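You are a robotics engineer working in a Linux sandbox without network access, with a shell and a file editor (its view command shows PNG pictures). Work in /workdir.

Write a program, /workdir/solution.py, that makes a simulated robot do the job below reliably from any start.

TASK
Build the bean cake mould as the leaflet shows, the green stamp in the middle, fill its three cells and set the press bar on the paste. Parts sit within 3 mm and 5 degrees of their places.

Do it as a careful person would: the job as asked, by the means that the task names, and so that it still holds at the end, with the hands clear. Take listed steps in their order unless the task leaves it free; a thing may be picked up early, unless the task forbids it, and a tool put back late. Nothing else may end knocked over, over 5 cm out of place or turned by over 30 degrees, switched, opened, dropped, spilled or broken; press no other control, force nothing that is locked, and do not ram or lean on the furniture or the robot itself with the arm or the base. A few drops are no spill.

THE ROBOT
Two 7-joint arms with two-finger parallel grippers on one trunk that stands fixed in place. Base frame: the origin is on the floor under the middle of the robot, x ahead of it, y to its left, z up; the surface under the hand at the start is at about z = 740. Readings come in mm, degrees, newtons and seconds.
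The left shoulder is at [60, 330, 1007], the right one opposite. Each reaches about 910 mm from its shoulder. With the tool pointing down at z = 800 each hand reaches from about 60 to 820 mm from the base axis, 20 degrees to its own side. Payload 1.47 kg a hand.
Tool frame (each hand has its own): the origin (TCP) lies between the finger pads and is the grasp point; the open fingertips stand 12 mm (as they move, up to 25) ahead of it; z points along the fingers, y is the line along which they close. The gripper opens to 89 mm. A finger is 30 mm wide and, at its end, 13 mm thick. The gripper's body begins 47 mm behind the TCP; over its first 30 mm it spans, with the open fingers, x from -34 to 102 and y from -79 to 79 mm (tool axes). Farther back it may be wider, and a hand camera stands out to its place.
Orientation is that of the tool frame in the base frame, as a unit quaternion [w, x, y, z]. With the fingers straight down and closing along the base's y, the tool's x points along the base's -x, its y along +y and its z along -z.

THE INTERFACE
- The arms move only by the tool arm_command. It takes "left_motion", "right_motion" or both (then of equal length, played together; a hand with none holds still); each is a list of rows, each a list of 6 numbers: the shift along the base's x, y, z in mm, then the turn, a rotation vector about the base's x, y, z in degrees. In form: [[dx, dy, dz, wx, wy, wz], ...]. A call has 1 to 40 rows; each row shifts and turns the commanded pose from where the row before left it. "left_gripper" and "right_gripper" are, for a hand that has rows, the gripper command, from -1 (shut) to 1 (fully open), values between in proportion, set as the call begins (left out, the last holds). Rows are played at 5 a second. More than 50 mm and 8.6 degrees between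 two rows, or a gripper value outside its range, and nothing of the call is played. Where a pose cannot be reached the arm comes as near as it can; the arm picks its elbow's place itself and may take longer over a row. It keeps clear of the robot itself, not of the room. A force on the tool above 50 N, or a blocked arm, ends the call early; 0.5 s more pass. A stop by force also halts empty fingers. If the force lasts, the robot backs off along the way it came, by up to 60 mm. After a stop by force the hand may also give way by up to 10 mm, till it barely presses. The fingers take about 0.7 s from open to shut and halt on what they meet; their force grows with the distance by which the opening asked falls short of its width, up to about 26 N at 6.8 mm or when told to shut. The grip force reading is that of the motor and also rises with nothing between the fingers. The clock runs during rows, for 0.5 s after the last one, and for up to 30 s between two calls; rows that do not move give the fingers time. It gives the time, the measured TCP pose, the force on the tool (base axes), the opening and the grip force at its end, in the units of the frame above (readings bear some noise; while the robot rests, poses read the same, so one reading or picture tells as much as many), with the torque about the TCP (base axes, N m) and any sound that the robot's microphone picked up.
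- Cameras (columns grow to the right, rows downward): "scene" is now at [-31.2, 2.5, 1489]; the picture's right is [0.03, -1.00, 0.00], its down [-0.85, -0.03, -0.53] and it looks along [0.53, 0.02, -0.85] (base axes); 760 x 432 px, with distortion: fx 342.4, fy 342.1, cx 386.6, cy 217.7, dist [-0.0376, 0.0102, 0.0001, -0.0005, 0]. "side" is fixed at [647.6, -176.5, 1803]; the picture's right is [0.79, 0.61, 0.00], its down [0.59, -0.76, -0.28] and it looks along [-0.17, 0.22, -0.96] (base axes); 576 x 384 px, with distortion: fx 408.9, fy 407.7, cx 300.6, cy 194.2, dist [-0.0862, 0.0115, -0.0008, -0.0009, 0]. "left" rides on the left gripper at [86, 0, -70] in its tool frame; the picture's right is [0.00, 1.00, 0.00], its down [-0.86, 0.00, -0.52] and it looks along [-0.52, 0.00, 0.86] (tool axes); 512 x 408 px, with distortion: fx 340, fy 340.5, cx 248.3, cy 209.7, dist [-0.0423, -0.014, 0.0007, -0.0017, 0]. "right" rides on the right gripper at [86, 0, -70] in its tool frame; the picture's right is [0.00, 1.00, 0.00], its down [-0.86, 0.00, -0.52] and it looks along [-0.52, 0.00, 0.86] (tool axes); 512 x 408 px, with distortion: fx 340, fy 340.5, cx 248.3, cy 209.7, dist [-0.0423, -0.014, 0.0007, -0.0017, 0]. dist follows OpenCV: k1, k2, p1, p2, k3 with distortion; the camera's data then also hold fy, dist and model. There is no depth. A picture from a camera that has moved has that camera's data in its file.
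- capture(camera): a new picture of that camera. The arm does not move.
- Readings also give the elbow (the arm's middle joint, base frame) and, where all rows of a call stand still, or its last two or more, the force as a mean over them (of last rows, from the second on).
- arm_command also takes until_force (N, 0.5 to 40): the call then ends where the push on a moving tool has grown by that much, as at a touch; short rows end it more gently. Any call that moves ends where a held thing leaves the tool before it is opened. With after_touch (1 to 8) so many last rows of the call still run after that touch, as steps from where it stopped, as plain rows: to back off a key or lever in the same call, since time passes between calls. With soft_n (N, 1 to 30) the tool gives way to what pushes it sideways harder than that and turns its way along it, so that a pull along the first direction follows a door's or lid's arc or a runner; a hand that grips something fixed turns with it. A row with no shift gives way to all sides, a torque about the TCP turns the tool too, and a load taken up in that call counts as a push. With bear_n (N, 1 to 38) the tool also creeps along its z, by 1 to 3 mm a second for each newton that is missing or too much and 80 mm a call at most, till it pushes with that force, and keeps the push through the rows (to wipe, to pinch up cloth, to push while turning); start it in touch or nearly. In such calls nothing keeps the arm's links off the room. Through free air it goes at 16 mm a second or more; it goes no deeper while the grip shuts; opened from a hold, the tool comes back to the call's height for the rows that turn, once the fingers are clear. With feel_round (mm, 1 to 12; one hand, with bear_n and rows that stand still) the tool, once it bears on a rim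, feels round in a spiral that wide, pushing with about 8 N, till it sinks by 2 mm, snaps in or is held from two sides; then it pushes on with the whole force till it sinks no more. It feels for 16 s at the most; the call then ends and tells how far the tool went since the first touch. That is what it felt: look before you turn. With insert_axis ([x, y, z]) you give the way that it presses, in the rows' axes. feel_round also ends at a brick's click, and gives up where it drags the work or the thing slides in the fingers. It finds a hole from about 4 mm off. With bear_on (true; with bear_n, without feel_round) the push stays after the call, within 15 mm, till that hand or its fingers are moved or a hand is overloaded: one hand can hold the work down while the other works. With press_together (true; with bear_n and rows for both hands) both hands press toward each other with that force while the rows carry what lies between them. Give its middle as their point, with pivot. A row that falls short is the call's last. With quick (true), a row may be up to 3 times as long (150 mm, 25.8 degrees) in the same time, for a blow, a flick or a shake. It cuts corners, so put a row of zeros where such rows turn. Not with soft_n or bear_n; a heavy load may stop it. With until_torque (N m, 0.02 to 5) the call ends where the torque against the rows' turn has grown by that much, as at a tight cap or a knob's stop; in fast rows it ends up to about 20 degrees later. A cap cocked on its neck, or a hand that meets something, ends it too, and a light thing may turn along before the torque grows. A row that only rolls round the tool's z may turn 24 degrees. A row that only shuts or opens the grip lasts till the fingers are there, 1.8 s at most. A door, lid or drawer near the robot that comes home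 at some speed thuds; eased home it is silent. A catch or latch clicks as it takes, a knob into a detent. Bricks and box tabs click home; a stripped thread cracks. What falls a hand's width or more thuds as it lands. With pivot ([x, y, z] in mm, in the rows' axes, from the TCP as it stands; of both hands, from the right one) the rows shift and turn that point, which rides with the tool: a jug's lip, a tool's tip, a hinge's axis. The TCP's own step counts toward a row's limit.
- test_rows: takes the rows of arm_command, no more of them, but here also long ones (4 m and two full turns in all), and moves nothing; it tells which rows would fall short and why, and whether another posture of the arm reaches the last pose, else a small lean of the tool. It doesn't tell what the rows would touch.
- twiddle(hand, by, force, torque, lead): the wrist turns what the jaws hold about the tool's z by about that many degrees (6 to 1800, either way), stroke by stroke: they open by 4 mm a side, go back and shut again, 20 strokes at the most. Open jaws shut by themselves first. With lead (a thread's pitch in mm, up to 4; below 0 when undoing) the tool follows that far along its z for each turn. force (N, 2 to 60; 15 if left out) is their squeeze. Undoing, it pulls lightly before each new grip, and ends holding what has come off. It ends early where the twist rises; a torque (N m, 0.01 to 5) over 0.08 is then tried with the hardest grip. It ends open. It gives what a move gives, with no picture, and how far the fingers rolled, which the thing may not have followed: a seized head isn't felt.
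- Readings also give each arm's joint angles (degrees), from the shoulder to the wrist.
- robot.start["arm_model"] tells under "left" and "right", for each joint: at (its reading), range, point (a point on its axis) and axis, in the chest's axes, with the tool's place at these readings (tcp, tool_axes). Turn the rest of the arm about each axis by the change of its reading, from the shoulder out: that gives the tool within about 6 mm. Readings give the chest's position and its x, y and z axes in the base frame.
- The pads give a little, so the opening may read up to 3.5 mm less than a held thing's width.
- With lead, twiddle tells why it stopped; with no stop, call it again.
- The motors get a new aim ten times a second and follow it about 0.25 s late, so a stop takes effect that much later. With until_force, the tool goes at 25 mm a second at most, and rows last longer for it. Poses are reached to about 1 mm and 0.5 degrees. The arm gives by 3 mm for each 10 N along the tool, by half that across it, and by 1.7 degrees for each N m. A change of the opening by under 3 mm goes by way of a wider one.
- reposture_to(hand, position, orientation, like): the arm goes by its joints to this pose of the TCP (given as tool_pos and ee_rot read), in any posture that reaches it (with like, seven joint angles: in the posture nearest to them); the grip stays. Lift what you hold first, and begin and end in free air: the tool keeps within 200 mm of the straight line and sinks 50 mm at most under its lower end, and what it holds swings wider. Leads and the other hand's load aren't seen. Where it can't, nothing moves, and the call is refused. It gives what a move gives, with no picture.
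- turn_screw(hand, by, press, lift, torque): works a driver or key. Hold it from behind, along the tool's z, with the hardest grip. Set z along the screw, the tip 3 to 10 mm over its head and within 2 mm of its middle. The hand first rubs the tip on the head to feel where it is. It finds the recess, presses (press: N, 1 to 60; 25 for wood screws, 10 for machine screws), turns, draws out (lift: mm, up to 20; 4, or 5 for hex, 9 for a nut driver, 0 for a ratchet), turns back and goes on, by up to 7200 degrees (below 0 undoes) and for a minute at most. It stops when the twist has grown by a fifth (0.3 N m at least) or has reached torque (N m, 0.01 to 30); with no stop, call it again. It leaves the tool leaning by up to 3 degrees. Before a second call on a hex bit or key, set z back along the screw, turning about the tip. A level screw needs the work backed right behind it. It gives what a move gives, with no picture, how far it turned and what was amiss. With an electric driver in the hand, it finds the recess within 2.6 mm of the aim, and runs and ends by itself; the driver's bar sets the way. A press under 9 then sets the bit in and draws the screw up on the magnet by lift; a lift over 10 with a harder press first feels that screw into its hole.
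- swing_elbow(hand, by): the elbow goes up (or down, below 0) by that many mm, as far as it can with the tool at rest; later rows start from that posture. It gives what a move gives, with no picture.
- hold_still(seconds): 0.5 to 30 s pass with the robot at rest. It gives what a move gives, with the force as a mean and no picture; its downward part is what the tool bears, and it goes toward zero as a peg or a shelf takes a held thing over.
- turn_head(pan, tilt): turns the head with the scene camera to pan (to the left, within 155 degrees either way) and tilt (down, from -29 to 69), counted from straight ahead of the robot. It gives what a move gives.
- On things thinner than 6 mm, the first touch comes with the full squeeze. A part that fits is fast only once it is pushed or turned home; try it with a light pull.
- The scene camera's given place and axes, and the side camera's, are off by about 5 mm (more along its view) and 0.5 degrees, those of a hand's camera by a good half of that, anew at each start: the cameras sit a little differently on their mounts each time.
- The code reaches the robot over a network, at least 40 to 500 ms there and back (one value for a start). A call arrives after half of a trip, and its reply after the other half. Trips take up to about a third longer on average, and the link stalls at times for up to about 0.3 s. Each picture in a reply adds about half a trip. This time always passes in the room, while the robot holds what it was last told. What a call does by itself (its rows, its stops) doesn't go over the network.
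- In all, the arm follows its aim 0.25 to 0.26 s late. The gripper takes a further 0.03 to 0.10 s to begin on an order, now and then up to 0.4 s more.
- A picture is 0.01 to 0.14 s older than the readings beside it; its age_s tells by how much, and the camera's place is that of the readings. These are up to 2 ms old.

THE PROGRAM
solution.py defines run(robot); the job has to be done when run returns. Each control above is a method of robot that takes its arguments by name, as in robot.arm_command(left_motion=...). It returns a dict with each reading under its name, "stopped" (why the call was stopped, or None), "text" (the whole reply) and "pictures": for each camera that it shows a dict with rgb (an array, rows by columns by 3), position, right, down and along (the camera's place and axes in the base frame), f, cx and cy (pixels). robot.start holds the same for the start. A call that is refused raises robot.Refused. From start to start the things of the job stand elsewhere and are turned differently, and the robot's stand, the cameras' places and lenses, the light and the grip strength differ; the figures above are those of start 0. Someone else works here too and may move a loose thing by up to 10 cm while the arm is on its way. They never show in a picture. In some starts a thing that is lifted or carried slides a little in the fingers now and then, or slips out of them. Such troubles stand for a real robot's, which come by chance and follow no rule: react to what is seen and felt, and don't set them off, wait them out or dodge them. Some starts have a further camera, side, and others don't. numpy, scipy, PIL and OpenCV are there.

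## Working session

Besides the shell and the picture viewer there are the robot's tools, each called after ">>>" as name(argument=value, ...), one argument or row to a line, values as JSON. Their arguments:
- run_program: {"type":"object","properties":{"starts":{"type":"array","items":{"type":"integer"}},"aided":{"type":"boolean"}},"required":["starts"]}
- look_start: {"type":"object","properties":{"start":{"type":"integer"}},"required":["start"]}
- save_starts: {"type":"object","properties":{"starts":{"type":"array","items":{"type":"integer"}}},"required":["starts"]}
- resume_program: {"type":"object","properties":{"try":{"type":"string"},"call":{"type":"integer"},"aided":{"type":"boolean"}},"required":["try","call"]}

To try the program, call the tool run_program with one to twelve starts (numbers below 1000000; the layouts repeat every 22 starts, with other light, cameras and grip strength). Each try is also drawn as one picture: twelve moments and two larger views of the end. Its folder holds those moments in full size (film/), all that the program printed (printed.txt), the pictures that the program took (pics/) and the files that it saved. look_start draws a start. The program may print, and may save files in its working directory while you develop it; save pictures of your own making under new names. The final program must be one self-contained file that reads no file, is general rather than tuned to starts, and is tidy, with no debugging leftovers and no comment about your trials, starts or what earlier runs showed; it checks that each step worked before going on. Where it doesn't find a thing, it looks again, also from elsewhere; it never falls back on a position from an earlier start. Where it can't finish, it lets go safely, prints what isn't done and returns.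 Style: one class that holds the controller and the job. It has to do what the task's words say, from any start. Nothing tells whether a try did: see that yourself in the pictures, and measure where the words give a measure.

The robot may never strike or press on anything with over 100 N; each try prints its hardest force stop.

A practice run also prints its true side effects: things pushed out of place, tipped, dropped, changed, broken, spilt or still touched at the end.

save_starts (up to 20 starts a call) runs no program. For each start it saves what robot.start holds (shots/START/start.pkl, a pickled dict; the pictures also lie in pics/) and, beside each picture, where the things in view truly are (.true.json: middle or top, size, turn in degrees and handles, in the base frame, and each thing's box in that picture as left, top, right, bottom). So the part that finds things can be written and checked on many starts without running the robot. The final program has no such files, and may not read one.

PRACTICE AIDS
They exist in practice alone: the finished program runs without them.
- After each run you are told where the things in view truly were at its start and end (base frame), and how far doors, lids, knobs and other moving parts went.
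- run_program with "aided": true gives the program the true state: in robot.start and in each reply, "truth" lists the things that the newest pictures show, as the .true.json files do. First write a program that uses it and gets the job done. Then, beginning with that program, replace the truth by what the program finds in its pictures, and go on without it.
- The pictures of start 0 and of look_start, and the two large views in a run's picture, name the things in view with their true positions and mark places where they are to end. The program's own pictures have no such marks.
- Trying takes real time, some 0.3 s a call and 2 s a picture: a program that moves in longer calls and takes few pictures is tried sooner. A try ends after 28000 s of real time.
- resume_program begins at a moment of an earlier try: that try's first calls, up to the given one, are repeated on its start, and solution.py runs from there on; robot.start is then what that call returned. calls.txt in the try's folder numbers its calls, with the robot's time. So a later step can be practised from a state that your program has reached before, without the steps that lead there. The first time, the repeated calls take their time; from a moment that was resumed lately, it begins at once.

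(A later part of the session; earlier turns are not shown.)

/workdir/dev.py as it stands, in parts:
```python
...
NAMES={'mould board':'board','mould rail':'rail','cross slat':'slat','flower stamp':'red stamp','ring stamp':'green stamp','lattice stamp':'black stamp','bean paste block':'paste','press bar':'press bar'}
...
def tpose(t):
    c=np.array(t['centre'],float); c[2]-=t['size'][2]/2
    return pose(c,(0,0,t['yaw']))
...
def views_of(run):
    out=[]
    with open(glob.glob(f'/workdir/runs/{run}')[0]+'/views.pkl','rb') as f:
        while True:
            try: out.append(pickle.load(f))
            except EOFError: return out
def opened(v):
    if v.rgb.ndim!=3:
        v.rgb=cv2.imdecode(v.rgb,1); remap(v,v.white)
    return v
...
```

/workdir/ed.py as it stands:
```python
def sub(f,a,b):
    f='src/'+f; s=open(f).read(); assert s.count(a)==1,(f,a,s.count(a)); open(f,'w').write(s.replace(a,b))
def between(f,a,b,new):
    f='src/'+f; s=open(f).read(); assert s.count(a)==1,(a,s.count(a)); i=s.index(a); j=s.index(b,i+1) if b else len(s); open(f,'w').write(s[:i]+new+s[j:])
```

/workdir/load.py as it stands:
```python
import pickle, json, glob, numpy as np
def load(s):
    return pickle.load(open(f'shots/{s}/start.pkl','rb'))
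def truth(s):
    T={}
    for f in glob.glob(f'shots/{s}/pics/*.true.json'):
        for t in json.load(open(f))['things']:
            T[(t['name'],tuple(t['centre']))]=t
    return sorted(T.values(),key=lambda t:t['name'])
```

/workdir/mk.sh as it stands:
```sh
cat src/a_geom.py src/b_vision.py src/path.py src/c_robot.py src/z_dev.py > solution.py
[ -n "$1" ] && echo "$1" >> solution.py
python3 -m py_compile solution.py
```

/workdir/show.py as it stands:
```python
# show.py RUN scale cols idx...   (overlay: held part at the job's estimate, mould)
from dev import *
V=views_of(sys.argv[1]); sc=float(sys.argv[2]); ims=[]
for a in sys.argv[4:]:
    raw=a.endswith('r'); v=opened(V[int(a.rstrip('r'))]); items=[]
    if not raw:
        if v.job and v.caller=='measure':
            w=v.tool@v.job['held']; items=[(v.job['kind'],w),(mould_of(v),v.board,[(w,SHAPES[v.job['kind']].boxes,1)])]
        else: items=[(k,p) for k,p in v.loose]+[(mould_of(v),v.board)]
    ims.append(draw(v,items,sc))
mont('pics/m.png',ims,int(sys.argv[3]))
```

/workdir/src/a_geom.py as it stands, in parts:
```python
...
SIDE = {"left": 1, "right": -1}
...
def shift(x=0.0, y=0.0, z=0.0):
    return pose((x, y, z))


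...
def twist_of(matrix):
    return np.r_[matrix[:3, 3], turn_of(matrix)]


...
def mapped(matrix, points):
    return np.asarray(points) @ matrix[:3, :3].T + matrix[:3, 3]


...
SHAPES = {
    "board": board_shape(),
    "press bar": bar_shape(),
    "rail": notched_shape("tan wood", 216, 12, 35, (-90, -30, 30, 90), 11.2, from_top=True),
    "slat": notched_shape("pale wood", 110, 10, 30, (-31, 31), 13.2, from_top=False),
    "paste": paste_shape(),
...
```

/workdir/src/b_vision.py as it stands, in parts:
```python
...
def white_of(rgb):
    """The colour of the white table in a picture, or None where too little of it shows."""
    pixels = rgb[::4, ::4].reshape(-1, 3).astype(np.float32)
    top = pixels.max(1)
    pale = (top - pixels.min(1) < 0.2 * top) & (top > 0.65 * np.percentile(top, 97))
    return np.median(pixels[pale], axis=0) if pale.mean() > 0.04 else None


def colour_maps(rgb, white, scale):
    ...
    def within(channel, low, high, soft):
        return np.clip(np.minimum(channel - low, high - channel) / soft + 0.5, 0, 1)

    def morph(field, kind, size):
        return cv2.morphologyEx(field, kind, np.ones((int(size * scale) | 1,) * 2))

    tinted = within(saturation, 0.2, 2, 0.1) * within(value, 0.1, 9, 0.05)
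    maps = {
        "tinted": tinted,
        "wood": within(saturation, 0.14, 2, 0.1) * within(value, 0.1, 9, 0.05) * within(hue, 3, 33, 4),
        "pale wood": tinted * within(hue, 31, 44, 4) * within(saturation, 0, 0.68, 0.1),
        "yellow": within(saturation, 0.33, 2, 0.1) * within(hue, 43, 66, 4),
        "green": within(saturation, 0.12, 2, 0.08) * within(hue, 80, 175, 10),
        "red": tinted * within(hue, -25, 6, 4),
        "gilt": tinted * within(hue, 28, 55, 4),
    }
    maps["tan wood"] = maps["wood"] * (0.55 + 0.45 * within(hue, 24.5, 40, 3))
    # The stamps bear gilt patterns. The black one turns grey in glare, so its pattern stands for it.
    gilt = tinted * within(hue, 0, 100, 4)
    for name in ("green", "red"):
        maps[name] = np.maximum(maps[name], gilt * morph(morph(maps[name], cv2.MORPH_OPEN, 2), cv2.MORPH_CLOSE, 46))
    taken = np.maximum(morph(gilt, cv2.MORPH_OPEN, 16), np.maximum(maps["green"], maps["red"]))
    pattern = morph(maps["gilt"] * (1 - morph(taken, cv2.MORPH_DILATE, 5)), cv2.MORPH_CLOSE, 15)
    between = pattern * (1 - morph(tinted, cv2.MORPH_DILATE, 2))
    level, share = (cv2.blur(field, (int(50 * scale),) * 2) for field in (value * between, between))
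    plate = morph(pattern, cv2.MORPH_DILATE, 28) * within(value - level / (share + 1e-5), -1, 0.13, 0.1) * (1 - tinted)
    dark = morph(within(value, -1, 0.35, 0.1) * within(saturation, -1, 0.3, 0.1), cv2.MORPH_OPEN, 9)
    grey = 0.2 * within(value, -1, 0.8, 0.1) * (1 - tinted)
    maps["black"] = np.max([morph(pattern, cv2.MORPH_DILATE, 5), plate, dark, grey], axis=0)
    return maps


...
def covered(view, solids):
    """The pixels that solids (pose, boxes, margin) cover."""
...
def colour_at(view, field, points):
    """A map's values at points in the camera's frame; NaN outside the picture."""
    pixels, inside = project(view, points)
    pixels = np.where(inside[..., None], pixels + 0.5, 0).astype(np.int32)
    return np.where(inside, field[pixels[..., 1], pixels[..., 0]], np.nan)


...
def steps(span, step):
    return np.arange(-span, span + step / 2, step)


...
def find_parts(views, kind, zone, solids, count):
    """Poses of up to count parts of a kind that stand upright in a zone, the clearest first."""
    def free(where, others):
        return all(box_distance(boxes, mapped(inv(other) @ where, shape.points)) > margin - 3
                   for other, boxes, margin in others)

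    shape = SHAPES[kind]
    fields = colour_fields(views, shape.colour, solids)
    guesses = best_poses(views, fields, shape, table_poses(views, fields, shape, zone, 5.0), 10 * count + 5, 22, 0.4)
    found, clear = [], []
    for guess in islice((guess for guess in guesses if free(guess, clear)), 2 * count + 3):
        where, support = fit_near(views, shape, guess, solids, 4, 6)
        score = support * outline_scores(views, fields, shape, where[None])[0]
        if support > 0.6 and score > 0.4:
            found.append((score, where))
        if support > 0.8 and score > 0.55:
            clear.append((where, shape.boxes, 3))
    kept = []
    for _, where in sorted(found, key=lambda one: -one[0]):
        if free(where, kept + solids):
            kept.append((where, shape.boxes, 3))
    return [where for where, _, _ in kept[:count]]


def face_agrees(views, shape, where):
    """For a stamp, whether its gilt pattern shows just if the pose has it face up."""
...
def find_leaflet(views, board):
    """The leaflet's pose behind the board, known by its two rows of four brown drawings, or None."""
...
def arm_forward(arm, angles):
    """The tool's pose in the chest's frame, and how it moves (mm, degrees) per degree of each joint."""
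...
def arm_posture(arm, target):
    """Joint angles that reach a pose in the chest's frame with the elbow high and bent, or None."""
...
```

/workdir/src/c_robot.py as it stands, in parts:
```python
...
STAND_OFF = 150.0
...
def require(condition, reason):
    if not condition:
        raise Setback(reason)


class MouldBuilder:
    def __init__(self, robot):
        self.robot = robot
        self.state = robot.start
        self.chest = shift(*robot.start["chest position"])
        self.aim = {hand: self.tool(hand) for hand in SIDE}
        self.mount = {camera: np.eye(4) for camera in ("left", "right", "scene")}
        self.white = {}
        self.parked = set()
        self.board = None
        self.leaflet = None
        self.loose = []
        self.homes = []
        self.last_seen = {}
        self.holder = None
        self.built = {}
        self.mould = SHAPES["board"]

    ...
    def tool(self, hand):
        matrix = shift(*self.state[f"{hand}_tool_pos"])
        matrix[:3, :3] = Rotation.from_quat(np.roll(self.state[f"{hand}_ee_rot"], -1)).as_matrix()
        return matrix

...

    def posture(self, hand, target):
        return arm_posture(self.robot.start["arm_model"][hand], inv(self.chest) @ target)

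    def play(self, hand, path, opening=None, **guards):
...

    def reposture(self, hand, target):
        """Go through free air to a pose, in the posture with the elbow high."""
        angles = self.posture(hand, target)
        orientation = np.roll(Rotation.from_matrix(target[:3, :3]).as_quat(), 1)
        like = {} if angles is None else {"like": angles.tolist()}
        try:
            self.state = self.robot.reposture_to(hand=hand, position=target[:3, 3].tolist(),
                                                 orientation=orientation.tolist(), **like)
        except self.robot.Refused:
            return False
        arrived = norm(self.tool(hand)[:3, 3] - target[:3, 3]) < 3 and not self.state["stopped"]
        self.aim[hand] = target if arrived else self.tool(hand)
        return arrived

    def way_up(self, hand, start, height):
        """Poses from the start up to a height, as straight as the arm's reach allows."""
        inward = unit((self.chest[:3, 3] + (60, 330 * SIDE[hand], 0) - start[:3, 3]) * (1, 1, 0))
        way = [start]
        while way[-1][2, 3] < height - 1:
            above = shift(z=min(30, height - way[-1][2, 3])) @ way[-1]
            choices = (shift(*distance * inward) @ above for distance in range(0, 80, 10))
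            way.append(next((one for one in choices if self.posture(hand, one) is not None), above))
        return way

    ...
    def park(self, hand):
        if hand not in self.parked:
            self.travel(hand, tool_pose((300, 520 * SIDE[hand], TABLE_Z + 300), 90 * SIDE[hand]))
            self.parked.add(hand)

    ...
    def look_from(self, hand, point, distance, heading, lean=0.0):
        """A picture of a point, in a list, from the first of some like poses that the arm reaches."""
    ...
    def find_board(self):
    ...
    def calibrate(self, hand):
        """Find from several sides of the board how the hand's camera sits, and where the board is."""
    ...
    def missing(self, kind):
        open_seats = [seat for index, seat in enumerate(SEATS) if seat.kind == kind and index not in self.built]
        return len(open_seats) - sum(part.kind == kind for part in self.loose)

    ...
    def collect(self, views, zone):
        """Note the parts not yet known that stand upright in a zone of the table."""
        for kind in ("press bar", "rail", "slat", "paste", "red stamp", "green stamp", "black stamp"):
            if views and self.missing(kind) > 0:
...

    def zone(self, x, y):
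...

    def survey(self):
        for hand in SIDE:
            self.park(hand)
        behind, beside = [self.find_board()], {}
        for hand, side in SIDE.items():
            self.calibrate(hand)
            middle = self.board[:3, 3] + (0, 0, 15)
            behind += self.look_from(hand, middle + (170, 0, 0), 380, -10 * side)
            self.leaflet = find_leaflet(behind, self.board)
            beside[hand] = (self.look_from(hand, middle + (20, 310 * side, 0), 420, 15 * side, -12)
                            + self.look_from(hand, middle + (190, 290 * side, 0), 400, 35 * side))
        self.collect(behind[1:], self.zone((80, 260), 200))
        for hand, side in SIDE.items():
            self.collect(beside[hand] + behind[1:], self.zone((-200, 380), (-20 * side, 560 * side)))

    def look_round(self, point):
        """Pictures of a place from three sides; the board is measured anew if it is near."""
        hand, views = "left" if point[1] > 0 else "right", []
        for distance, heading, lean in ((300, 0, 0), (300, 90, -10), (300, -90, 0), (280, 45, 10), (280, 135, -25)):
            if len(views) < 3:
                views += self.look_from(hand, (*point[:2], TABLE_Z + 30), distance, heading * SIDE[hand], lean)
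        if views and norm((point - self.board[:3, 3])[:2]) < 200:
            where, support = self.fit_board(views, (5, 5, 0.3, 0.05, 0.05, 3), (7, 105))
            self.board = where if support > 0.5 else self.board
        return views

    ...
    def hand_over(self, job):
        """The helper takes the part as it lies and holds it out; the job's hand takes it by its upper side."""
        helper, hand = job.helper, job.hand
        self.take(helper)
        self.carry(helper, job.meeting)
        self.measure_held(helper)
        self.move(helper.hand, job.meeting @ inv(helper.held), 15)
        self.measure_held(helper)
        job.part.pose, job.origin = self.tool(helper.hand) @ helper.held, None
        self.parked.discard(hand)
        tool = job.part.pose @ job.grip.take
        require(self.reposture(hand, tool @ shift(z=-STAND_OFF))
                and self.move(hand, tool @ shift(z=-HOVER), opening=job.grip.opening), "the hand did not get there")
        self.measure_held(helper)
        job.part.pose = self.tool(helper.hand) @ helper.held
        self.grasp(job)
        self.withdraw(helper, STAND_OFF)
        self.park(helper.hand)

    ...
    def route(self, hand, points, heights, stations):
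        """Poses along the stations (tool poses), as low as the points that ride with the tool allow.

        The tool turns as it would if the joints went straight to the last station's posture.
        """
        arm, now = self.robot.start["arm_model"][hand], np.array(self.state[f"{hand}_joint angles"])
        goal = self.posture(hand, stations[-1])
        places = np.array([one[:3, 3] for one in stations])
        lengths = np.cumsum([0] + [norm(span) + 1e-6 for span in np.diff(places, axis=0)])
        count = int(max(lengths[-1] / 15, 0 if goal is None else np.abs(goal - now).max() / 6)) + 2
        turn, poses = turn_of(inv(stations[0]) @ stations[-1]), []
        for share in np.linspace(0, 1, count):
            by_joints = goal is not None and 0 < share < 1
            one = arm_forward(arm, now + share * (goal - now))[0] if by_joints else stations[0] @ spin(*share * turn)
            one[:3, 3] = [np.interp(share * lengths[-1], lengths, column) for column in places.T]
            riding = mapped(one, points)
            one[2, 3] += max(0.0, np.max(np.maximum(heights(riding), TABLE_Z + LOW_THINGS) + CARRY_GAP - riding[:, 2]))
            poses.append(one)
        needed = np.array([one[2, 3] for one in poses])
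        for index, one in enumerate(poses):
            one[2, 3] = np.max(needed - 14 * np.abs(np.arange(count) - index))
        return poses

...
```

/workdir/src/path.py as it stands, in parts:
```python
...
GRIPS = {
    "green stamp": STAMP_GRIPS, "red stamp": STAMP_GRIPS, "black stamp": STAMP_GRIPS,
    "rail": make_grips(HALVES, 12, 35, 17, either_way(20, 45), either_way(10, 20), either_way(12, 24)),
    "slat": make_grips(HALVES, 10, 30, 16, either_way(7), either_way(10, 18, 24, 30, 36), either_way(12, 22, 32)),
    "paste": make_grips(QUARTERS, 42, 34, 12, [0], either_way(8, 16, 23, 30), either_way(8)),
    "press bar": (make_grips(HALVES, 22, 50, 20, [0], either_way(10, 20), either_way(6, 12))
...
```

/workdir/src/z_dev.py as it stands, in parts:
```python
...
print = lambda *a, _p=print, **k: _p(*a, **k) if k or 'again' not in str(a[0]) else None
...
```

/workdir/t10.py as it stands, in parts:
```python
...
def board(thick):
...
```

View /workdir/pics/m.png

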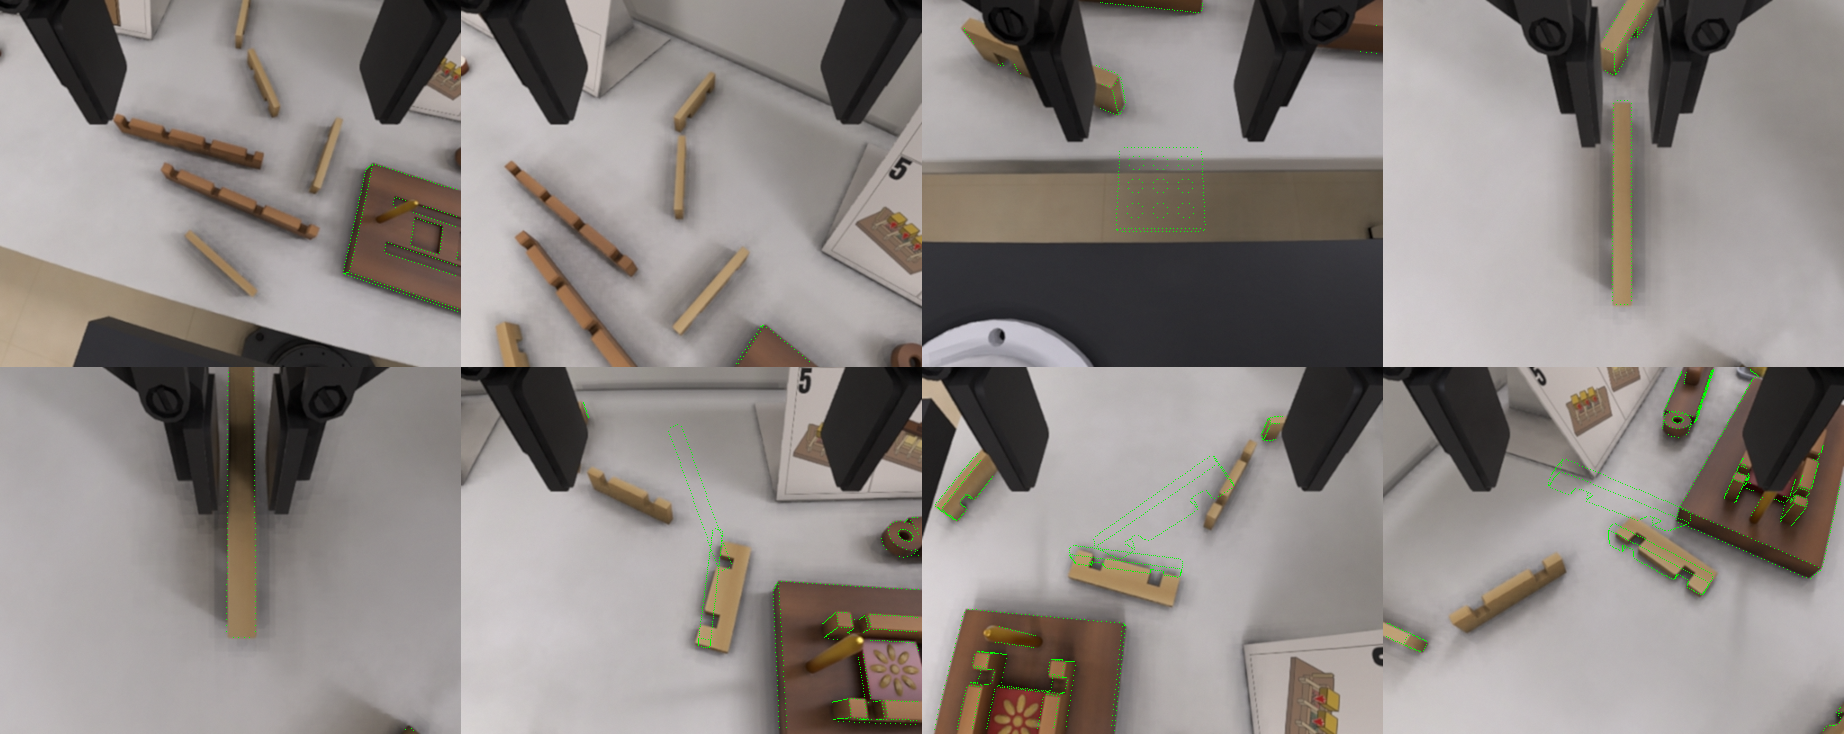

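```bash
cd /workdir && export OMP_NUM_THREADS=1 && cat > mksurv.py <<'EOF'
from dev import *
import os
S=[]
for d in sorted(glob.glob('runs/01[45789]_*')):
    V=views_of(os.path.basename(d)); n=next(i for i,v in enumerate(V) if v.caller not in('find_board','look_from'))
    if n!=15 or not V[0].truth: continue
    T={}
    for v in V[:15]:
        for t in v.truth or []: T[t['name'],tuple(np.round(np.array(t['centre'])/15))]=t
    S.append(dict(run=os.path.basename(d),views=[V[i] for i in (5,6,7,12,13,14)],board=V[15].board,leaflet=V[15].leaflet,truth=list(T.values())))
pickle.dump(S,open('surv.pkl','wb')); print(len(S))
EOF
python3 mksurv.py
cat > ts.py <<'EOF'
from dev import *
from multiprocessing import Pool
exec(open('src/c_robot.py').read())
S=pickle.load(open('surv.pkl','rb'))
def one(c):
    t0=time.time(); b=MouldBuilder.__new__(MouldBuilder); b.board=c['board']; b.leaflet=c['leaflet']; b.loose=[]; b.built={}; b.mould=SHAPES['board']
    vs=[opened(v) for v in c['views']]
    b.collect(vs,b.zone((-200,380),560))
    o=[]
    for p in b.loose:
        d=min((twist_of(inv(tpose(t))@p.pose) for t in c['truth'] if NAMES.get(t['name'])==p.kind),key=lambda e:norm(e[:2]),default=np.full(6,99.)); per=90 if p.kind[-5:] in('stamp','paste') else 180
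        ya=(d[5]+per/2)%per-per/2
        if norm(d[:2])>3 or abs(ya)>2: o.append(f'{p.kind}({d[0]:.1f},{d[1]:.1f},{d[2]:.1f},{ya:.1f})')
    return c['run'],o,[k for k in GRIPS if b.missing(k)],time.time()-t0
with Pool(2) as P: R=P.map(one,[c for c in S if len(sys.argv)<2 or c['run'][-2:] in sys.argv[1:]],1)
for r in R:
    if r[1] or r[2]: print(*r[:3])
print(len(R),'mean time',np.mean([r[3] for r in R]))
EOF
cat > e.py <<'EOF'
from ed import *
between('c_robot.py','    def survey(self):','    def look_round(','''    def survey(self):
        """Find the board, the leaflet and the parts that lie round them."""
        for hand in SIDE:
            self.park(hand)
        behind, beside = [self.find_board()], []
        for hand, side in SIDE.items():
            self.calibrate(hand)
            middle = self.board[:3, 3] + (0, 0, 15)
            behind += self.look_from(hand, middle + (170, 0, 0), 380, -10 * side)
            self.leaflet = find_leaflet(behind, self.board)
            beside += self.look_from(hand, middle + (20, 310 * side, 0), 420, 15 * side, -12)
            beside += self.look_from(hand, middle + (190, 290 * side, 0), 400, 35 * side)
        self.collect(behind[1:] + beside, self.zone((-200, 380), 560))

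''')
between('c_robot.py','    def reposture(self, hand, target):','    def way_up(','''    def reposture(self, hand, target, splits=1, angles=None):
        """Go through free air to a pose, in the posture with the elbow high; a way that is refused is halved."""
        angles = self.posture(hand, target) if angles is None else angles
        orientation = np.roll(Rotation.from_matrix(target[:3, :3]).as_quat(), 1)
        like = {} if angles is None else {"like": angles.tolist()}
        try:
            self.state = self.robot.reposture_to(hand=hand, position=target[:3, 3].tolist(),
                                                 orientation=orientation.tolist(), **like)
        except self.robot.Refused:
            if angles is None or not splits:
                return False
            middle = (angles + self.joints(hand)) / 2
            halfway = arm_forward(self.arms[hand], middle)[0]
            halfway[:3, 3] = (self.aim[hand] + target)[:3, 3] / 2
            return self.reposture(hand, halfway, splits - 1, middle) and self.reposture(hand, target, splits - 1, angles)
        arrived = norm(self.tool(hand)[:3, 3] - target[:3, 3]) < 3 and not self.state["stopped"]
        self.aim[hand] = target if arrived else self.tool(hand)
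        return arrived

''')
sub('c_robot.py','''    def posture(self, hand, target):
        return arm_posture(self.robot.start["arm_model"][hand], inv(self.chest) @ target)
''','''    def joints(self, hand):
        return np.array(self.state[f"{hand}_joint angles"])

    def posture(self, hand, target):
        return arm_posture(self.arms[hand], inv(self.chest) @ target)
''')
sub('c_robot.py','''        self.chest = shift(''','''        self.arms = robot.start["arm_model"]
        self.chest = shift(''')
sub('c_robot.py','''        arm, now = self.robot.start["arm_model"][hand], np.array(self.state[f"{hand}_joint angles"])
        goal = self.posture(hand, stations[-1])
''','''        arm, now, goal = self.arms[hand], self.joints(hand), self.posture(hand, stations[-1])
''')
sub('c_robot.py','require(self.reposture(hand, tool @ shift(z=-STAND_OFF))','require(self.reposture(hand, tool @ shift(z=-STAND_OFF), splits=2)')
sub('b_vision.py','        if support > 0.6 and score > 0.4:','        if support > 0.6 and score > 0.4 and face_agrees(views, shape, where):')
EOF
python3 e.py && sh mk.sh && timeout 570 python3 ts.py
```

```text
28
```

```bash
cd /workdir && export OMP_NUM_THREADS=1 && python3 ts.py > o1.txt 2>&1; cat o1.txt
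```

```text
Still running in the background as job /tmp/bash_jobs.1000/32fa01174fe5 (pid 5758).
```

```bash
cd /workdir && cat o1.txt
```

```text
014_start23 [] ['green stamp']
015_start23 [] ['green stamp']
015_start26 ['slat(4.2,0.7,0.0,0.0)'] ['green stamp']
015_start29 [] ['green stamp']
017_start30 ['paste(1.3,-2.8,-1.7,0.5)'] []
017_start34 [] ['green stamp']
018_start37 [] ['green stamp']
019_start45 [] ['green stamp']
019_start46 [] ['green stamp']
28 mean time 46.06731587648392
```

```bash
cd /workdir && export OMP_NUM_THREADS=1 && cat > t24.py <<'EOF'
from dev import *
S=pickle.load(open('surv.pkl','rb')); np.set_printoptions(precision=2)
out={}
for c in S:
    for t in c['truth']:
        k=NAMES.get(t['name'],'')
        if 'stamp' not in k: continue
        w=tpose(t); face=mapped(w,np.array(list(product(steps(16,2),steps(16,2),[14])))); H=[];Sa=[]
        for v in c['views'][3:]:
            if v.rgb.ndim!=3: v.rgb=cv2.imdecode(v.rgb,1).astype(np.float32)
            wh=white_of(v.rgb); hsv=cv2.cvtColor(cv2.GaussianBlur(v.rgb,(0,0),.7)/wh.astype(np.float32),cv2.COLOR_RGB2HSV)
            h=np.where(hsv[...,0]>300,hsv[...,0]-360,hsv[...,0]); cov=covered(v,v.hand)
            H+=list(colour_at(v,np.where(cov,np.nan,h),mapped(inv(v.pose),face))); Sa+=list(colour_at(v,hsv[...,1],mapped(inv(v.pose),face)))
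        H=np.array(H); Sa=np.array(Sa)[~np.isnan(H)]; H=H[~np.isnan(H)]
        if len(H): out.setdefault(k,[]).append([((H>a)&(H<b)&(Sa>.2)).mean() for a,b in((28,55),(24,70),(24,80))]+[np.percentile(H,50),np.percentile(H,90)])
for k,a in out.items(): print(k,np.min(a,0),np.median(a,0),np.max(a,0))
EOF
python3 t24.py
```

```text
red stamp [ 0.28  0.37  0.37 18.88 34.67] [ 0.34  0.44  0.44 21.46 37.21] [ 0.4   0.6   0.6  26.13 39.04]
green stamp [ 0.    0.44  0.56 60.85 69.07] [ 0.15  0.61  0.86 65.79 82.69] [  0.29   0.92   0.98  73.11 102.72]
black stamp [ 0.54  0.54  0.54 38.98 42.02] [  0.63   0.63   0.63  40.72 225.87] [  0.91   0.91   0.91  44.18 239.22]
```

```bash
cd /workdir && export OMP_NUM_THREADS=1 && cat > e.py <<'EOF'
from ed import *
sub('b_vision.py','''        "gilt": tinted * within(hue, 28, 55, 4),
''','''        "gilt": tinted * within(hue, 26, 72, 4),
''')
sub('b_vision.py','''    gilt = tinted * within(hue, 0, 100, 4)
    for name in ("green", "red"):
        maps[name] = np.maximum(maps[name], gilt * morph(morph(maps[name], cv2.MORPH_OPEN, 2), cv2.MORPH_CLOSE, 46))
    taken = np.maximum(morph(gilt, cv2.MORPH_OPEN, 16), np.maximum(maps["green"], maps["red"]))
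    pattern = morph(maps["gilt"] * (1 - morph(taken, cv2.MORPH_DILATE, 5)), cv2.MORPH_CLOSE, 15)
''','''    warm = tinted * within(hue, 0, 100, 4)
    for name in ("green", "red"):
        maps[name] = np.maximum(maps[name], warm * morph(morph(maps[name], cv2.MORPH_OPEN, 2), cv2.MORPH_CLOSE, 46))
    taken = np.maximum(morph(warm, cv2.MORPH_OPEN, 16), np.maximum(maps["green"], maps["red"]))
    pattern = morph(tinted * within(hue, 28, 55, 4) * (1 - morph(taken, cv2.MORPH_DILATE, 5)), cv2.MORPH_CLOSE, 15)
''')
EOF
python3 e.py && python3 ts.py 23 26 29 34 37 45 46 44 && sh mk.sh "DROP={'stamp':.4,'rail':.5,'slat':.4,'paste':.5,'bar':.6}"
```

```text
015_start26 ['slat(4.2,0.7,0.0,0.0)'] []
9 mean time 40.70440814230177
```

>>> run_program(
  starts=[47,48,49,50,51,52],
  aided=true,
)

```text
start 47: the program ran to its end; ended at 1699 s after 604 calls; force stops 0; side effects: none; picture: runs/020_start47/film.png
truly, at the start (base frame, mm): mould board middle [523.0, -70.0, 796.0], turned -90.0 degrees; mould rail middle [447.0, 271.0, 757.0], turned -91.0 degrees; mould rail middle [513.0, 246.0, 757.0], turned -83.0 degrees; cross slat middle [666.0, 262.0, 755.0], turned -66.0 degrees; cross slat middle [870.0, 235.0, 755.0], turned 107.0 degrees; cross slat middle [594.0, 188.0, 755.0], turned -65.0 degrees; cross slat middle [716.0, 147.0, 755.0], turned 1.0 degrees; flower stamp middle [466.0, -385.0, 748.0], turned 38.0 degrees; ring stamp middle [521.0, -265.0, 748.0], turned -75.0 degrees; lattice stamp middle [724.0, -245.0, 748.0], turned -99.0 degrees; bean paste block middle [625.0, -394.0, 761.0], turned -12.0 degrees; bean paste block middle [615.0, -466.0, 761.0], turned -6.0 degrees; bean paste block middle [833.0, -346.0, 757.0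], turned 39.0 degrees; press bar middle [733.0, -39.0, 765.0], turned -80.0 degrees; bean dumpling pack middle [504.0, 705.0, 749.0], turned -86.0 degrees; paste tray middle [622.0, -373.0, 744.0], turned -91.0 degrees
truly, at the end (base frame, mm): mould board middle [523.0, -70.0, 796.0], turned -90.0 degrees; mould rail middle [491.0, -70.0, 778.0], turned -90.0 degrees; mould rail middle [553.0, -70.0, 778.0], turned -90.0 degrees; cross slat middle [523.0, 20.0, 781.0], turned 180.0 degrees; cross slat middle [915.0, 270.0, 745.0], turned 59.0 degrees; cross slat middle [522.0, -39.0, 781.0], turned 180.0 degrees; cross slat middle [522.0, -160.0, 781.0], turned 0.0 degrees; flower stamp middle [523.0, -10.0, 769.0], turned 89.0 degrees; ring stamp middle [523.0, -70.0, 769.0], turned -91.0 degrees; lattice stamp middle [522.0, -130.0, 769.0], turned -90.0 degrees; bean paste block middle [625.0, -394.0, 761.0], turned -12.0 degrees; bean paste block middle [615.0, -466.0, 761.0], turned -6.0 degrees; bean paste block middle [833.0, -346.0, 757.0], turned 39.0 degrees; press bar middle [733.0, -39.0, 765.0], turned -80.0 degrees; bean dumpling pack middle [504.0, 705.0, 749.0], turned -86.0 degrees; ribbed tin middle [524.0, -730.0, 759.0], turned -90.0 degrees
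Stopped because no slat was found that a hand can take. Not seated: slat, paste, paste, paste, press bar.

start 48: the program ran to its end; ended at 1442 s after 526 calls; force stops 0; side effects: none; picture: runs/020_start48/film.png
truly, at the start (base frame, mm): mould board middle [552.0, 32.0, 796.0], turned -96.0 degrees; mould rail middle [494.0, 360.0, 757.0], turned -95.0 degrees; mould rail middle [533.0, 332.0, 757.0], turned -90.0 degrees; cross slat middle [854.0, 301.0, 755.0], turned 121.0 degrees; cross slat middle [438.0, 303.0, 755.0], turned -76.0 degrees; cross slat middle [611.0, 298.0, 755.0], turned -23.0 degrees; cross slat middle [745.0, 364.0, 755.0], turned -42.0 degrees; flower stamp middle [468.0, -389.0, 748.0], turned -176.0 degrees; ring stamp middle [734.0, -249.0, 748.0], turned -100.0 degrees; lattice stamp middle [497.0, -242.0, 748.0], turned 65.0 degrees; bean paste block middle [609.0, -314.0, 761.0], turned -172.0 degrees; bean paste block middle [486.0, -317.0, 757.0], turned -24.0 degrees; bean paste block middle [743.0, -364.0, 757.0], turned 151.0 degrees; press bar middle [714.0, 114.0, 765.0], turned -99.0 degrees; paste tray middle [609.0, -270.0, 744.0], turned -90.0 degrees
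truly, at the end (base frame, mm): mould board middle [550.0, 29.0, 796.0], turned -96.0 degrees; mould rail middle [581.0, 25.0, 778.0], turned -96.0 degrees; mould rail middle [519.0, 32.0, 778.0], turned -96.0 degrees; cross slat middle [858.0, 317.0, 745.0], turned 69.0 degrees; cross slat middle [560.0, 119.0, 781.0], turned 174.0 degrees; cross slat middle [540.0, -60.0, 781.0], turned 174.0 degrees; cross slat middle [553.0, 58.0, 781.0], turned -6.0 degrees; flower stamp middle [557.0, 89.0, 769.0], turned -96.0 degrees; ring stamp middle [550.0, 29.0, 769.0], turned -96.0 degrees; lattice stamp middle [544.0, -30.0, 769.0], turned 84.0 degrees; bean paste block middle [609.0, -314.0, 761.0], turned -172.0 degrees; bean paste block middle [486.0, -317.0, 757.0], turned -24.0 degrees; bean paste block middle [743.0, -364.0, 757.0], turned 151.0 degrees; press bar middle [714.0, 114.0, 765.0], turned -99.0 degrees; ribbed tin middle [524.0, -630.0, 759.0], turned -90.0 degrees
Stopped because no slat was found that a hand can take. Not seated: slat, paste, paste, paste, press bar.

start 49: the program ran to its end; ended at 1103 s after 546 calls; force stops 0; side effects: none; picture: runs/020_start49/film.png
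truly, at the start (base frame, mm): mould board middle [466.0, -20.0, 796.0], turned -93.0 degrees; mould rail middle [416.0, 340.0, 757.0], turned -79.0 degrees; mould rail middle [493.0, 256.0, 757.0], turned -92.0 degrees; cross slat middle [705.0, 288.0, 755.0], turned -25.0 degrees; cross slat middle [566.0, 313.0, 755.0], turned -78.0 degrees; cross slat middle [655.0, 393.0, 755.0], turned 152.0 degrees; cross slat middle [662.0, 146.0, 755.0], turned -110.0 degrees; flower stamp middle [402.0, -390.0, 748.0], turned 179.0 degrees; ring stamp middle [439.0, -248.0, 748.0], turned 87.0 degrees; lattice stamp middle [657.0, -284.0, 748.0], turned 120.0 degrees; bean paste block middle [752.0, -412.0, 757.0], turned 77.0 degrees; bean paste block middle [472.0, -381.0, 757.0], turned 176.0 degrees; bean paste block middle [673.0, -411.0, 757.0], turned -43.0 degrees; press bar middle [669.0, -72.0, 765.0], turned -84.0 degrees; paste tray middle [559.0, -320.0, 744.0], turned -90.0 degrees
truly, at the end (base frame, mm): mould board middle [463.0, -20.0, 796.0], turned -93.0 degrees; mould rail middle [494.0, -21.0, 778.0], turned -93.0 degrees; mould rail middle [432.0, -18.0, 778.0], turned -93.0 degrees; cross slat middle [465.0, 10.0, 781.0], turned -3.0 degrees; cross slat middle [458.0, -109.0, 781.0], turned 177.0 degrees; cross slat middle [461.0, -49.0, 781.0], turned 177.0 degrees; cross slat middle [468.0, 70.0, 781.0], turned 177.0 degrees; flower stamp middle [467.0, 40.0, 769.0], turned -93.0 degrees; ring stamp middle [464.0, -20.0, 769.0], turned 87.0 degrees; lattice stamp middle [460.0, -80.0, 769.0], turned -93.0 degrees; bean paste block middle [468.0, 40.0, 793.0], turned 87.0 degrees; bean paste block middle [459.0, -83.0, 793.0], turned 177.0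 degrees; bean paste block middle [464.0, -20.0, 793.0], turned -3.0 degrees; press bar middle [463.0, -20.0, 835.0], turned -93.0 degrees; ribbed tin middle [474.0, -680.0, 759.0], turned -90.0 degrees; bean dumpling pack middle [454.0, 755.0, 749.0], turned -86.0 degrees

start 50: the program ran to its end; ended at 1466 s after 675 calls; force stops 0; side effects: none; picture: runs/020_start50/film.png
truly, at the start (base frame, mm): mould board middle [590.0, 95.0, 796.0], turned -79.0 degrees; mould rail middle [514.0, 408.0, 757.0], turned -101.0 degrees; mould rail middle [599.0, 477.0, 757.0], turned 94.0 degrees; cross slat middle [749.0, 324.0, 755.0], turned -7.0 degrees; cross slat middle [615.0, 290.0, 755.0], turned 19.0 degrees; cross slat middle [851.0, 469.0, 755.0], turned -57.0 degrees; cross slat middle [766.0, 257.0, 755.0], turned 167.0 degrees; flower stamp middle [779.0, -245.0, 748.0], turned 39.0 degrees; ring stamp middle [533.0, -113.0, 748.0], turned -121.0 degrees; lattice stamp middle [514.0, -208.0, 748.0], turned 74.0 degrees; bean paste block middle [654.0, -237.0, 761.0], turned -132.0 degrees; bean paste block middle [863.0, -281.0, 757.0], turned 118.0 degrees; bean paste block middle [538.0, -329.0, 757.0], turned 150.0 degrees; press bar middle [755.0, -8.0, 765.0], turned -92.0 degrees; paste tray middle [644.0, -234.0, 744.0], turned -89.0 degrees
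truly, at the end (base frame, mm): mould board middle [586.0, 93.0, 796.0], turned -79.0 degrees; mould rail middle [555.0, 87.0, 778.0], turned -79.0 degrees; mould rail middle [616.0, 99.0, 778.0], turned 101.0 degrees; cross slat middle [603.0, 5.0, 781.0], turned 11.0 degrees; cross slat middle [568.0, 181.0, 781.0], turned 11.0 degrees; cross slat middle [592.0, 63.0, 781.0], turned 11.0 degrees; cross slat middle [580.0, 122.0, 781.0], turned -169.0 degrees; flower stamp middle [575.0, 152.0, 769.0], turned -169.0 degrees; ring stamp middle [586.0, 92.0, 769.0], turned -79.0 degrees; lattice stamp middle [598.0, 34.0, 769.0], turned 101.0 degrees; bean paste block middle [574.0, 152.0, 793.0], turned -79.0 degrees; bean paste block middle [599.0, 34.0, 793.0], turned -169.0 degrees; bean paste block middle [585.0, 92.0, 793.0], turned -169.0 degrees; press bar middle [587.0, 93.0, 835.0], turned -79.0 degrees; ribbed tin middle [574.0, -580.0, 759.0], turned -90.0 degrees

start 51: the program ran to its end; ended at 1645 s after 719 calls; force stops 0; side effects: none; picture: runs/020_start51/film.png
truly, at the start (base frame, mm): mould board middle [520.0, -47.0, 796.0], turned -94.0 degrees; mould rail middle [434.0, 230.0, 757.0], turned -90.0 degrees; mould rail middle [505.0, 404.0, 757.0], turned -92.0 degrees; cross slat middle [673.0, 152.0, 755.0], turned 177.0 degrees; cross slat middle [392.0, 113.0, 755.0], turned -83.0 degrees; cross slat middle [612.0, 227.0, 755.0], turned 23.0 degrees; cross slat middle [747.0, 240.0, 755.0], turned -9.0 degrees; flower stamp middle [415.0, -489.0, 748.0], turned 60.0 degrees; ring stamp middle [658.0, -300.0, 748.0], turned 129.0 degrees; lattice stamp middle [397.0, -250.0, 748.0], turned -59.0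 degrees; bean paste block middle [408.0, -340.0, 757.0], turned -14.0 degrees; bean paste block middle [526.0, -405.0, 761.0], turned -8.0 degrees; bean paste block middle [629.0, -401.0, 757.0], turned 45.0 degrees; press bar middle [645.0, -28.0, 765.0], turned -90.0 degrees; paste tray middle [512.0, -347.0, 744.0], turned -91.0 degrees
truly, at the end (base frame, mm): mould board middle [517.0, -46.0, 796.0], turned -95.0 degrees; mould rail middle [548.0, -49.0, 778.0], turned -95.0 degrees; mould rail middle [487.0, -44.0, 778.0], turned -95.0 degrees; cross slat middle [510.0, -137.0, 781.0], turned 175.0 degrees; cross slat middle [515.0, -77.0, 781.0], turned 176.0 degrees; cross slat middle [525.0, 43.0, 781.0], turned -5.0 degrees; cross slat middle [520.0, -17.0, 781.0], turned -5.0 degrees; flower stamp middle [522.0, 14.0, 769.0], turned 85.0 degrees; ring stamp middle [517.0, -46.0, 769.0], turned 175.0 degrees; lattice stamp middle [513.0, -106.0, 769.0], turned -5.0 degrees; bean paste block middle [522.0, 15.0, 793.0], turned -5.0 degrees; bean paste block middle [513.0, -106.0, 793.0], turned -5.0 degrees; bean paste block middle [518.0, -47.0, 793.0], turned 86.0 degrees; press bar middle [517.0, -47.0, 835.0], turned -95.0 degrees; bean dumpling pack middle [454.0, 705.0, 749.0], turned -86.0 degrees; ribbed tin middle [474.0, -730.0, 759.0], turned -90.0 degrees

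start 52: the program ran to its end; ended at 41 s after 26 calls; force stops 0; side effects: none; picture: runs/020_start52/film.png
truly, at the start (base frame, mm): mould board middle [521.0, 24.0, 796.0], turned -92.0 degrees; mould rail middle [468.0, 313.0, 757.0], turned -103.0 degrees; mould rail middle [529.0, 378.0, 757.0], turned -94.0 degrees; cross slat middle [829.0, 399.0, 755.0], turned 171.0 degrees; cross slat middle [650.0, 383.0, 755.0], turned -104.0 degrees; cross slat middle [691.0, 174.0, 755.0], turned 172.0 degrees; cross slat middle [712.0, 246.0, 755.0], turned 179.0 degrees; flower stamp middle [483.0, -296.0, 748.0], turned -175.0 degrees; ring stamp middle [489.0, -192.0, 748.0], turned -14.0 degrees; lattice stamp middle [491.0, -376.0, 748.0], turned 176.0 degrees; bean paste block middle [705.0, -386.0, 757.0], turned 40.0 degrees; bean paste block middle [827.0, -259.0, 757.0], turned 25.0 degrees; bean paste block middle [742.0, -237.0, 757.0], turned -167.0 degrees; press bar middle [702.0, -1.0, 765.0], turned -95.0 degrees; paste tray middle [609.0, -270.0, 744.0], turned -90.0 degrees
truly, at the end (base frame, mm): mould board middle [548.0, 83.0, 796.0], turned -92.0 degrees; mould rail middle [468.0, 313.0, 757.0], turned -103.0 degrees; mould rail middle [529.0, 378.0, 757.0], turned -94.0 degrees; cross slat middle [829.0, 399.0, 755.0], turned 171.0 degrees; cross slat middle [650.0, 383.0, 755.0], turned -104.0 degrees; cross slat middle [691.0, 174.0, 755.0], turned 172.0 degrees; cross slat middle [712.0, 246.0, 755.0], turned 179.0 degrees; flower stamp middle [483.0, -296.0, 748.0], turned -175.0 degrees; ring stamp middle [489.0, -192.0, 748.0], turned -14.0 degrees; lattice stamp middle [491.0, -376.0, 748.0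], turned 176.0 degrees; bean paste block middle [705.0, -386.0, 757.0], turned 40.0 degrees; bean paste block middle [827.0, -259.0, 757.0], turned 25.0 degrees; bean paste block middle [742.0, -237.0, 757.0], turned -167.0 degrees; press bar middle [702.0, -1.0, 765.0], turned -95.0 degrees; ribbed tin middle [524.0, -630.0, 759.0], turned -90.0 degrees
Stopped because the left camera did not find the board. Not seated: green stamp, red stamp, black stamp, rail, rail, slat, slat, slat, slat, paste, paste, paste, press bar.
```

```bash
cd /workdir && export OMP_NUM_THREADS=1 && python3 sm.py '020*' | sed 's/<#[0-9]* reposture_to REFUSED it found no way there; nothing moved>/REF/g; s/<DROP [0-9]*> <\(not carried over\|not lifted\|it slipped out\) v[0-9]* last \([-0-9 ]*\) board [-0-9 ]*>/DROP(\2)/g' | cut -c1-1900; python3 show.py 020_start52 0.9 4 0 1 2 3 4 5
```

```text
020_start47 greenRv14: <no longer there v16 last 521 -265 -0 board -195 0> [v19 454 -269 8 t0] g redRv27: DROP(465 -386 60) [v33 467 -387 8 t0] r b r r slatLv71/l24: DROP(560 105 133) [v77 559 130 5 t90] s slatLv85/l24: DROP(717 147 61) [v91 716 147 15 t0] s slatLv100/l10/c22: <#345 arm_command: left hand out of reach, approached as far as the arm can: row 12 (row 12: the arm is stretched; short by 15.0 mm and 0.0 degrees)> DROP(877 238 162) <#349 arm_command: left hand out of reach, approached as far as the arm can: row 1 (row 1: the arm is stretched; short by 8.0 mm and 0.0 degrees)> [BAD #357 v105 none true 915 270 5 yaw 59 tilt 90] <SEARCH #357 v105 slat ['570 119 745 -86 -35 34']> <SEARCH #365 v107 slat ['570 119 745 -86 -35 34', '903 277 744 81 46 46']> <RESCUE handover 29s> slatLv107/l90: HANDED ok; <RESCUE none 1s> <SEARCH #403 v118 slat []> <SEARCH #413 v120 slat ['903 277 745 81 46 46']> <RESCUE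 none 0s> <SEARCH #421 v122 slat []> <SEARCH #433 v125 slat ['903 278 745 -52 91 -91']> <RESCUE none 1s> <SEARCH #452 v131 slat []> <SEARCH #472 v137 slat []> <SEARCH #481 v140 slat []> <SEARCH #492 v143 slat []> <SEARCH #512 v149 slat []> <SEARCH #525 v152 slat ['902 278 746 81 46 46']> <RESCUE none 1s> <SEARCH #551 v158 slat []> <SEARCH #573 v164 slat []> <SEARCH #586 v167 slat ['903 278 745 -52 91 -92']> <RESCUE none 1s> <SEARCH #600 v170 slat []> <UNFINISHED> 

020_start48 g r blackRv32: DROP(507 -200 62) [v39 488 -225 8 t0] b r r s s slatLv88: SLIDE(v93 0,4,-1) ok; slatLv98/l24/c-12: DROP(837 287 221) <#320 arm_command: left hand out of reach, approached as far as the arm can: row 2 (row 2: the arm is stretched; short by 12.0 mm and 0.0 degrees)> [v105 858 317 5 t90] <RESCUE none 2s> <SEARCH #332 v105 slat []> <SEARCH #344 v108 slat ['843 323 745 78 54 53']> <RESCUE none 1s> <SEARCH #356 v111 slat ['843 323 746 79 54 53']> <RESCUE none 1s> <SEARCH #368 v114 slat ['843 323 745 -58 85 -84']> <RESCUE none 2s> <SEARCH #387 v120 slat []> <SEARCH #398 v123 slat []> <SEARCH #409 v126 slat []> <SEARCH #427 v132 slat []> <SEARCH #438 v135 slat []> <SEARCH #451 v138 slat ['843 323 745 78 54 54']> <RESCUE none 2s> <SEARCH #473 v143 slat []> <SEARCH #497 v149 slat []> <SEARCH #508 v152 slat ['843 323 745 -58 84 -84']> <RESCUE none 2s> <SEARCH #522 v155 slat []> <UNFINISHED> 

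020_start49 g redRv23: DROP(417 -364 59) [v30 418 -364 8 t0] r blackRv39: DROP(613 -231 60) [v45 649 -218 20 t144] <RESCUE handover 9s> blackRv45/l180: HANDED SLIDE(v53 0,2,-1) <not seen in its seat v57 last 464 -80 20 board -61 -1> [v60 463 -79 29 t0] ok; railLv63: SLIDE(v68 0,7,-0) ok; r s slatLv93/l24: SLIDE(v97 0,3,-2) ok; s s pasteRv121: SLIDE(v126 0,6,-0) ok; pasteRv130: SLIDE(v135 -0,8,0) ok; pasteRv139: DROP(462 -109 132) [v145 462 -108 73 t0] p pressRv157/l10: SLIDE(v162 -1,8,1) DROP(463 -21 111) [v165 463 -20 95 t0] ok; 

020_start50 greenRv14: DROP(533 -115 60) [v20 529 -113 8 t0] g redRv30/l6: DROP(726 -94 60) [v36 664 -73 8 t180] <RESCUE handover 12s> redRv36/l180: HANDED ok; blackRv49/l6: DROP(564 -60 128) [v56 546 -95 8 t0] b railLv68: DROP(607 289 60) [v75 607 288 47 t0] r railLv84: DROP(513 407 60) [v91 513 408 17 t0] r s s s slatLv129/l30/c-12: DROP(790 390 71) [v135 784 396 15 t0] s p p pasteRv163/l23: DROP(817 -204 58) [v170 814 -206 17 t0] p pressRv181/l20/c6: DROP(734 5 64) [v187 749 5 25 t0] p 

020_start51 g r blackRv30: DROP(516 -107 103) [v37 516 -106 29 t0] ok; railLv40: DROP(495 84 118) [v46 479 92 32 t90] <RESCUE handover 25s> railLv46/l90: HANDED ok; railLv57: DROP(501 268 61) [v63 501 269 17 t0] r s s s slatLv100: DROP(469 -6 76) [BAD #368 v106 446 7 38 yaw 30 tilt 77 true 448 7 36 yaw -151 tilt 100] slatRv106/l18/c22: <the fingers missed it v110 last 452 -6 35 board 35 67> [BAD #393 v113 441 -0 36 yaw 25 tilt 77 true 442 0 34 yaw -154 tilt 104] slatRv113/l36/c12: <no longer there v115 last 449 -12 32 board 29 71> [BAD #412 v118 441 -0 35 yaw 26 tilt 77 true 442 0 34 yaw -154 tilt 104] slatRv118/l36/c12: <#414 arm_command: right hand out of reach, approached as far as the arm can: row 5 (row 5: the arm is stretched; short by 11.0 mm and 0.0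 degrees)> <the hand did not get there v118 last 449 -12 31 board 28 71> <#416 arm_command: right hand out of reach, approached as far as the arm can: row 1 (row 1: the arm is stretched; short by 11.0 mm and 0.0 degrees)> [BAD #426 v121 441 0 35 yaw 25 tilt 77 true 442 0 34 yaw -154 tilt 104] slatRv121/l10/c-32: <the fingers missed it v125 last 449 -12 31 board 29 71> [BAD #451 v128 437 -0 34 yaw 30 tilt 77 true 438 0 33 yaw -150 tilt 106] slatRv128/l10/c-22: <the fingers missed it v131 last 446 -11 30 board 30 74> [v134 434 -5 26 t105] <RESCUE handover 30s> slatRv134/l90: HANDED ok; pasteRv147: DROP(630 -400 59) [v154 630 -400 17 t0] p pasteRv163: DROP(408 -340 60) [v169 408 -340 17 t0] p pasteRv177: DROP(520 -263 76) [v183 518 -271 21 t0] p p 

020_start52 <UNFINISHED> 
Traceback (most recent call last):
ValueError: not enough values to unpack (expected 2, got 0)

During handling of the above exception, another exception occurred:

Traceback (most recent call last):
  File "/workdir/show.py", line 10, in <module>
    ims.append(draw(v,items,sc))
               ~~~~^^^^^^^^^^^^
  File "/workdir/dev.py", line 30, in draw
    p,*_=visible_edges(v,shape,w,v.hand+(rest[0] if rest else []))
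         ~~~~~~~~~~~~~^^^^^^^^^^^^^^^^^^^^^^^^^^^^^^^^^^^^^^^^^^^^
  File "<string>", line 387, in visible_edges
numpy.linalg.LinAlgError: 0-dimensional array given. Array must be at least two-dimensional
```

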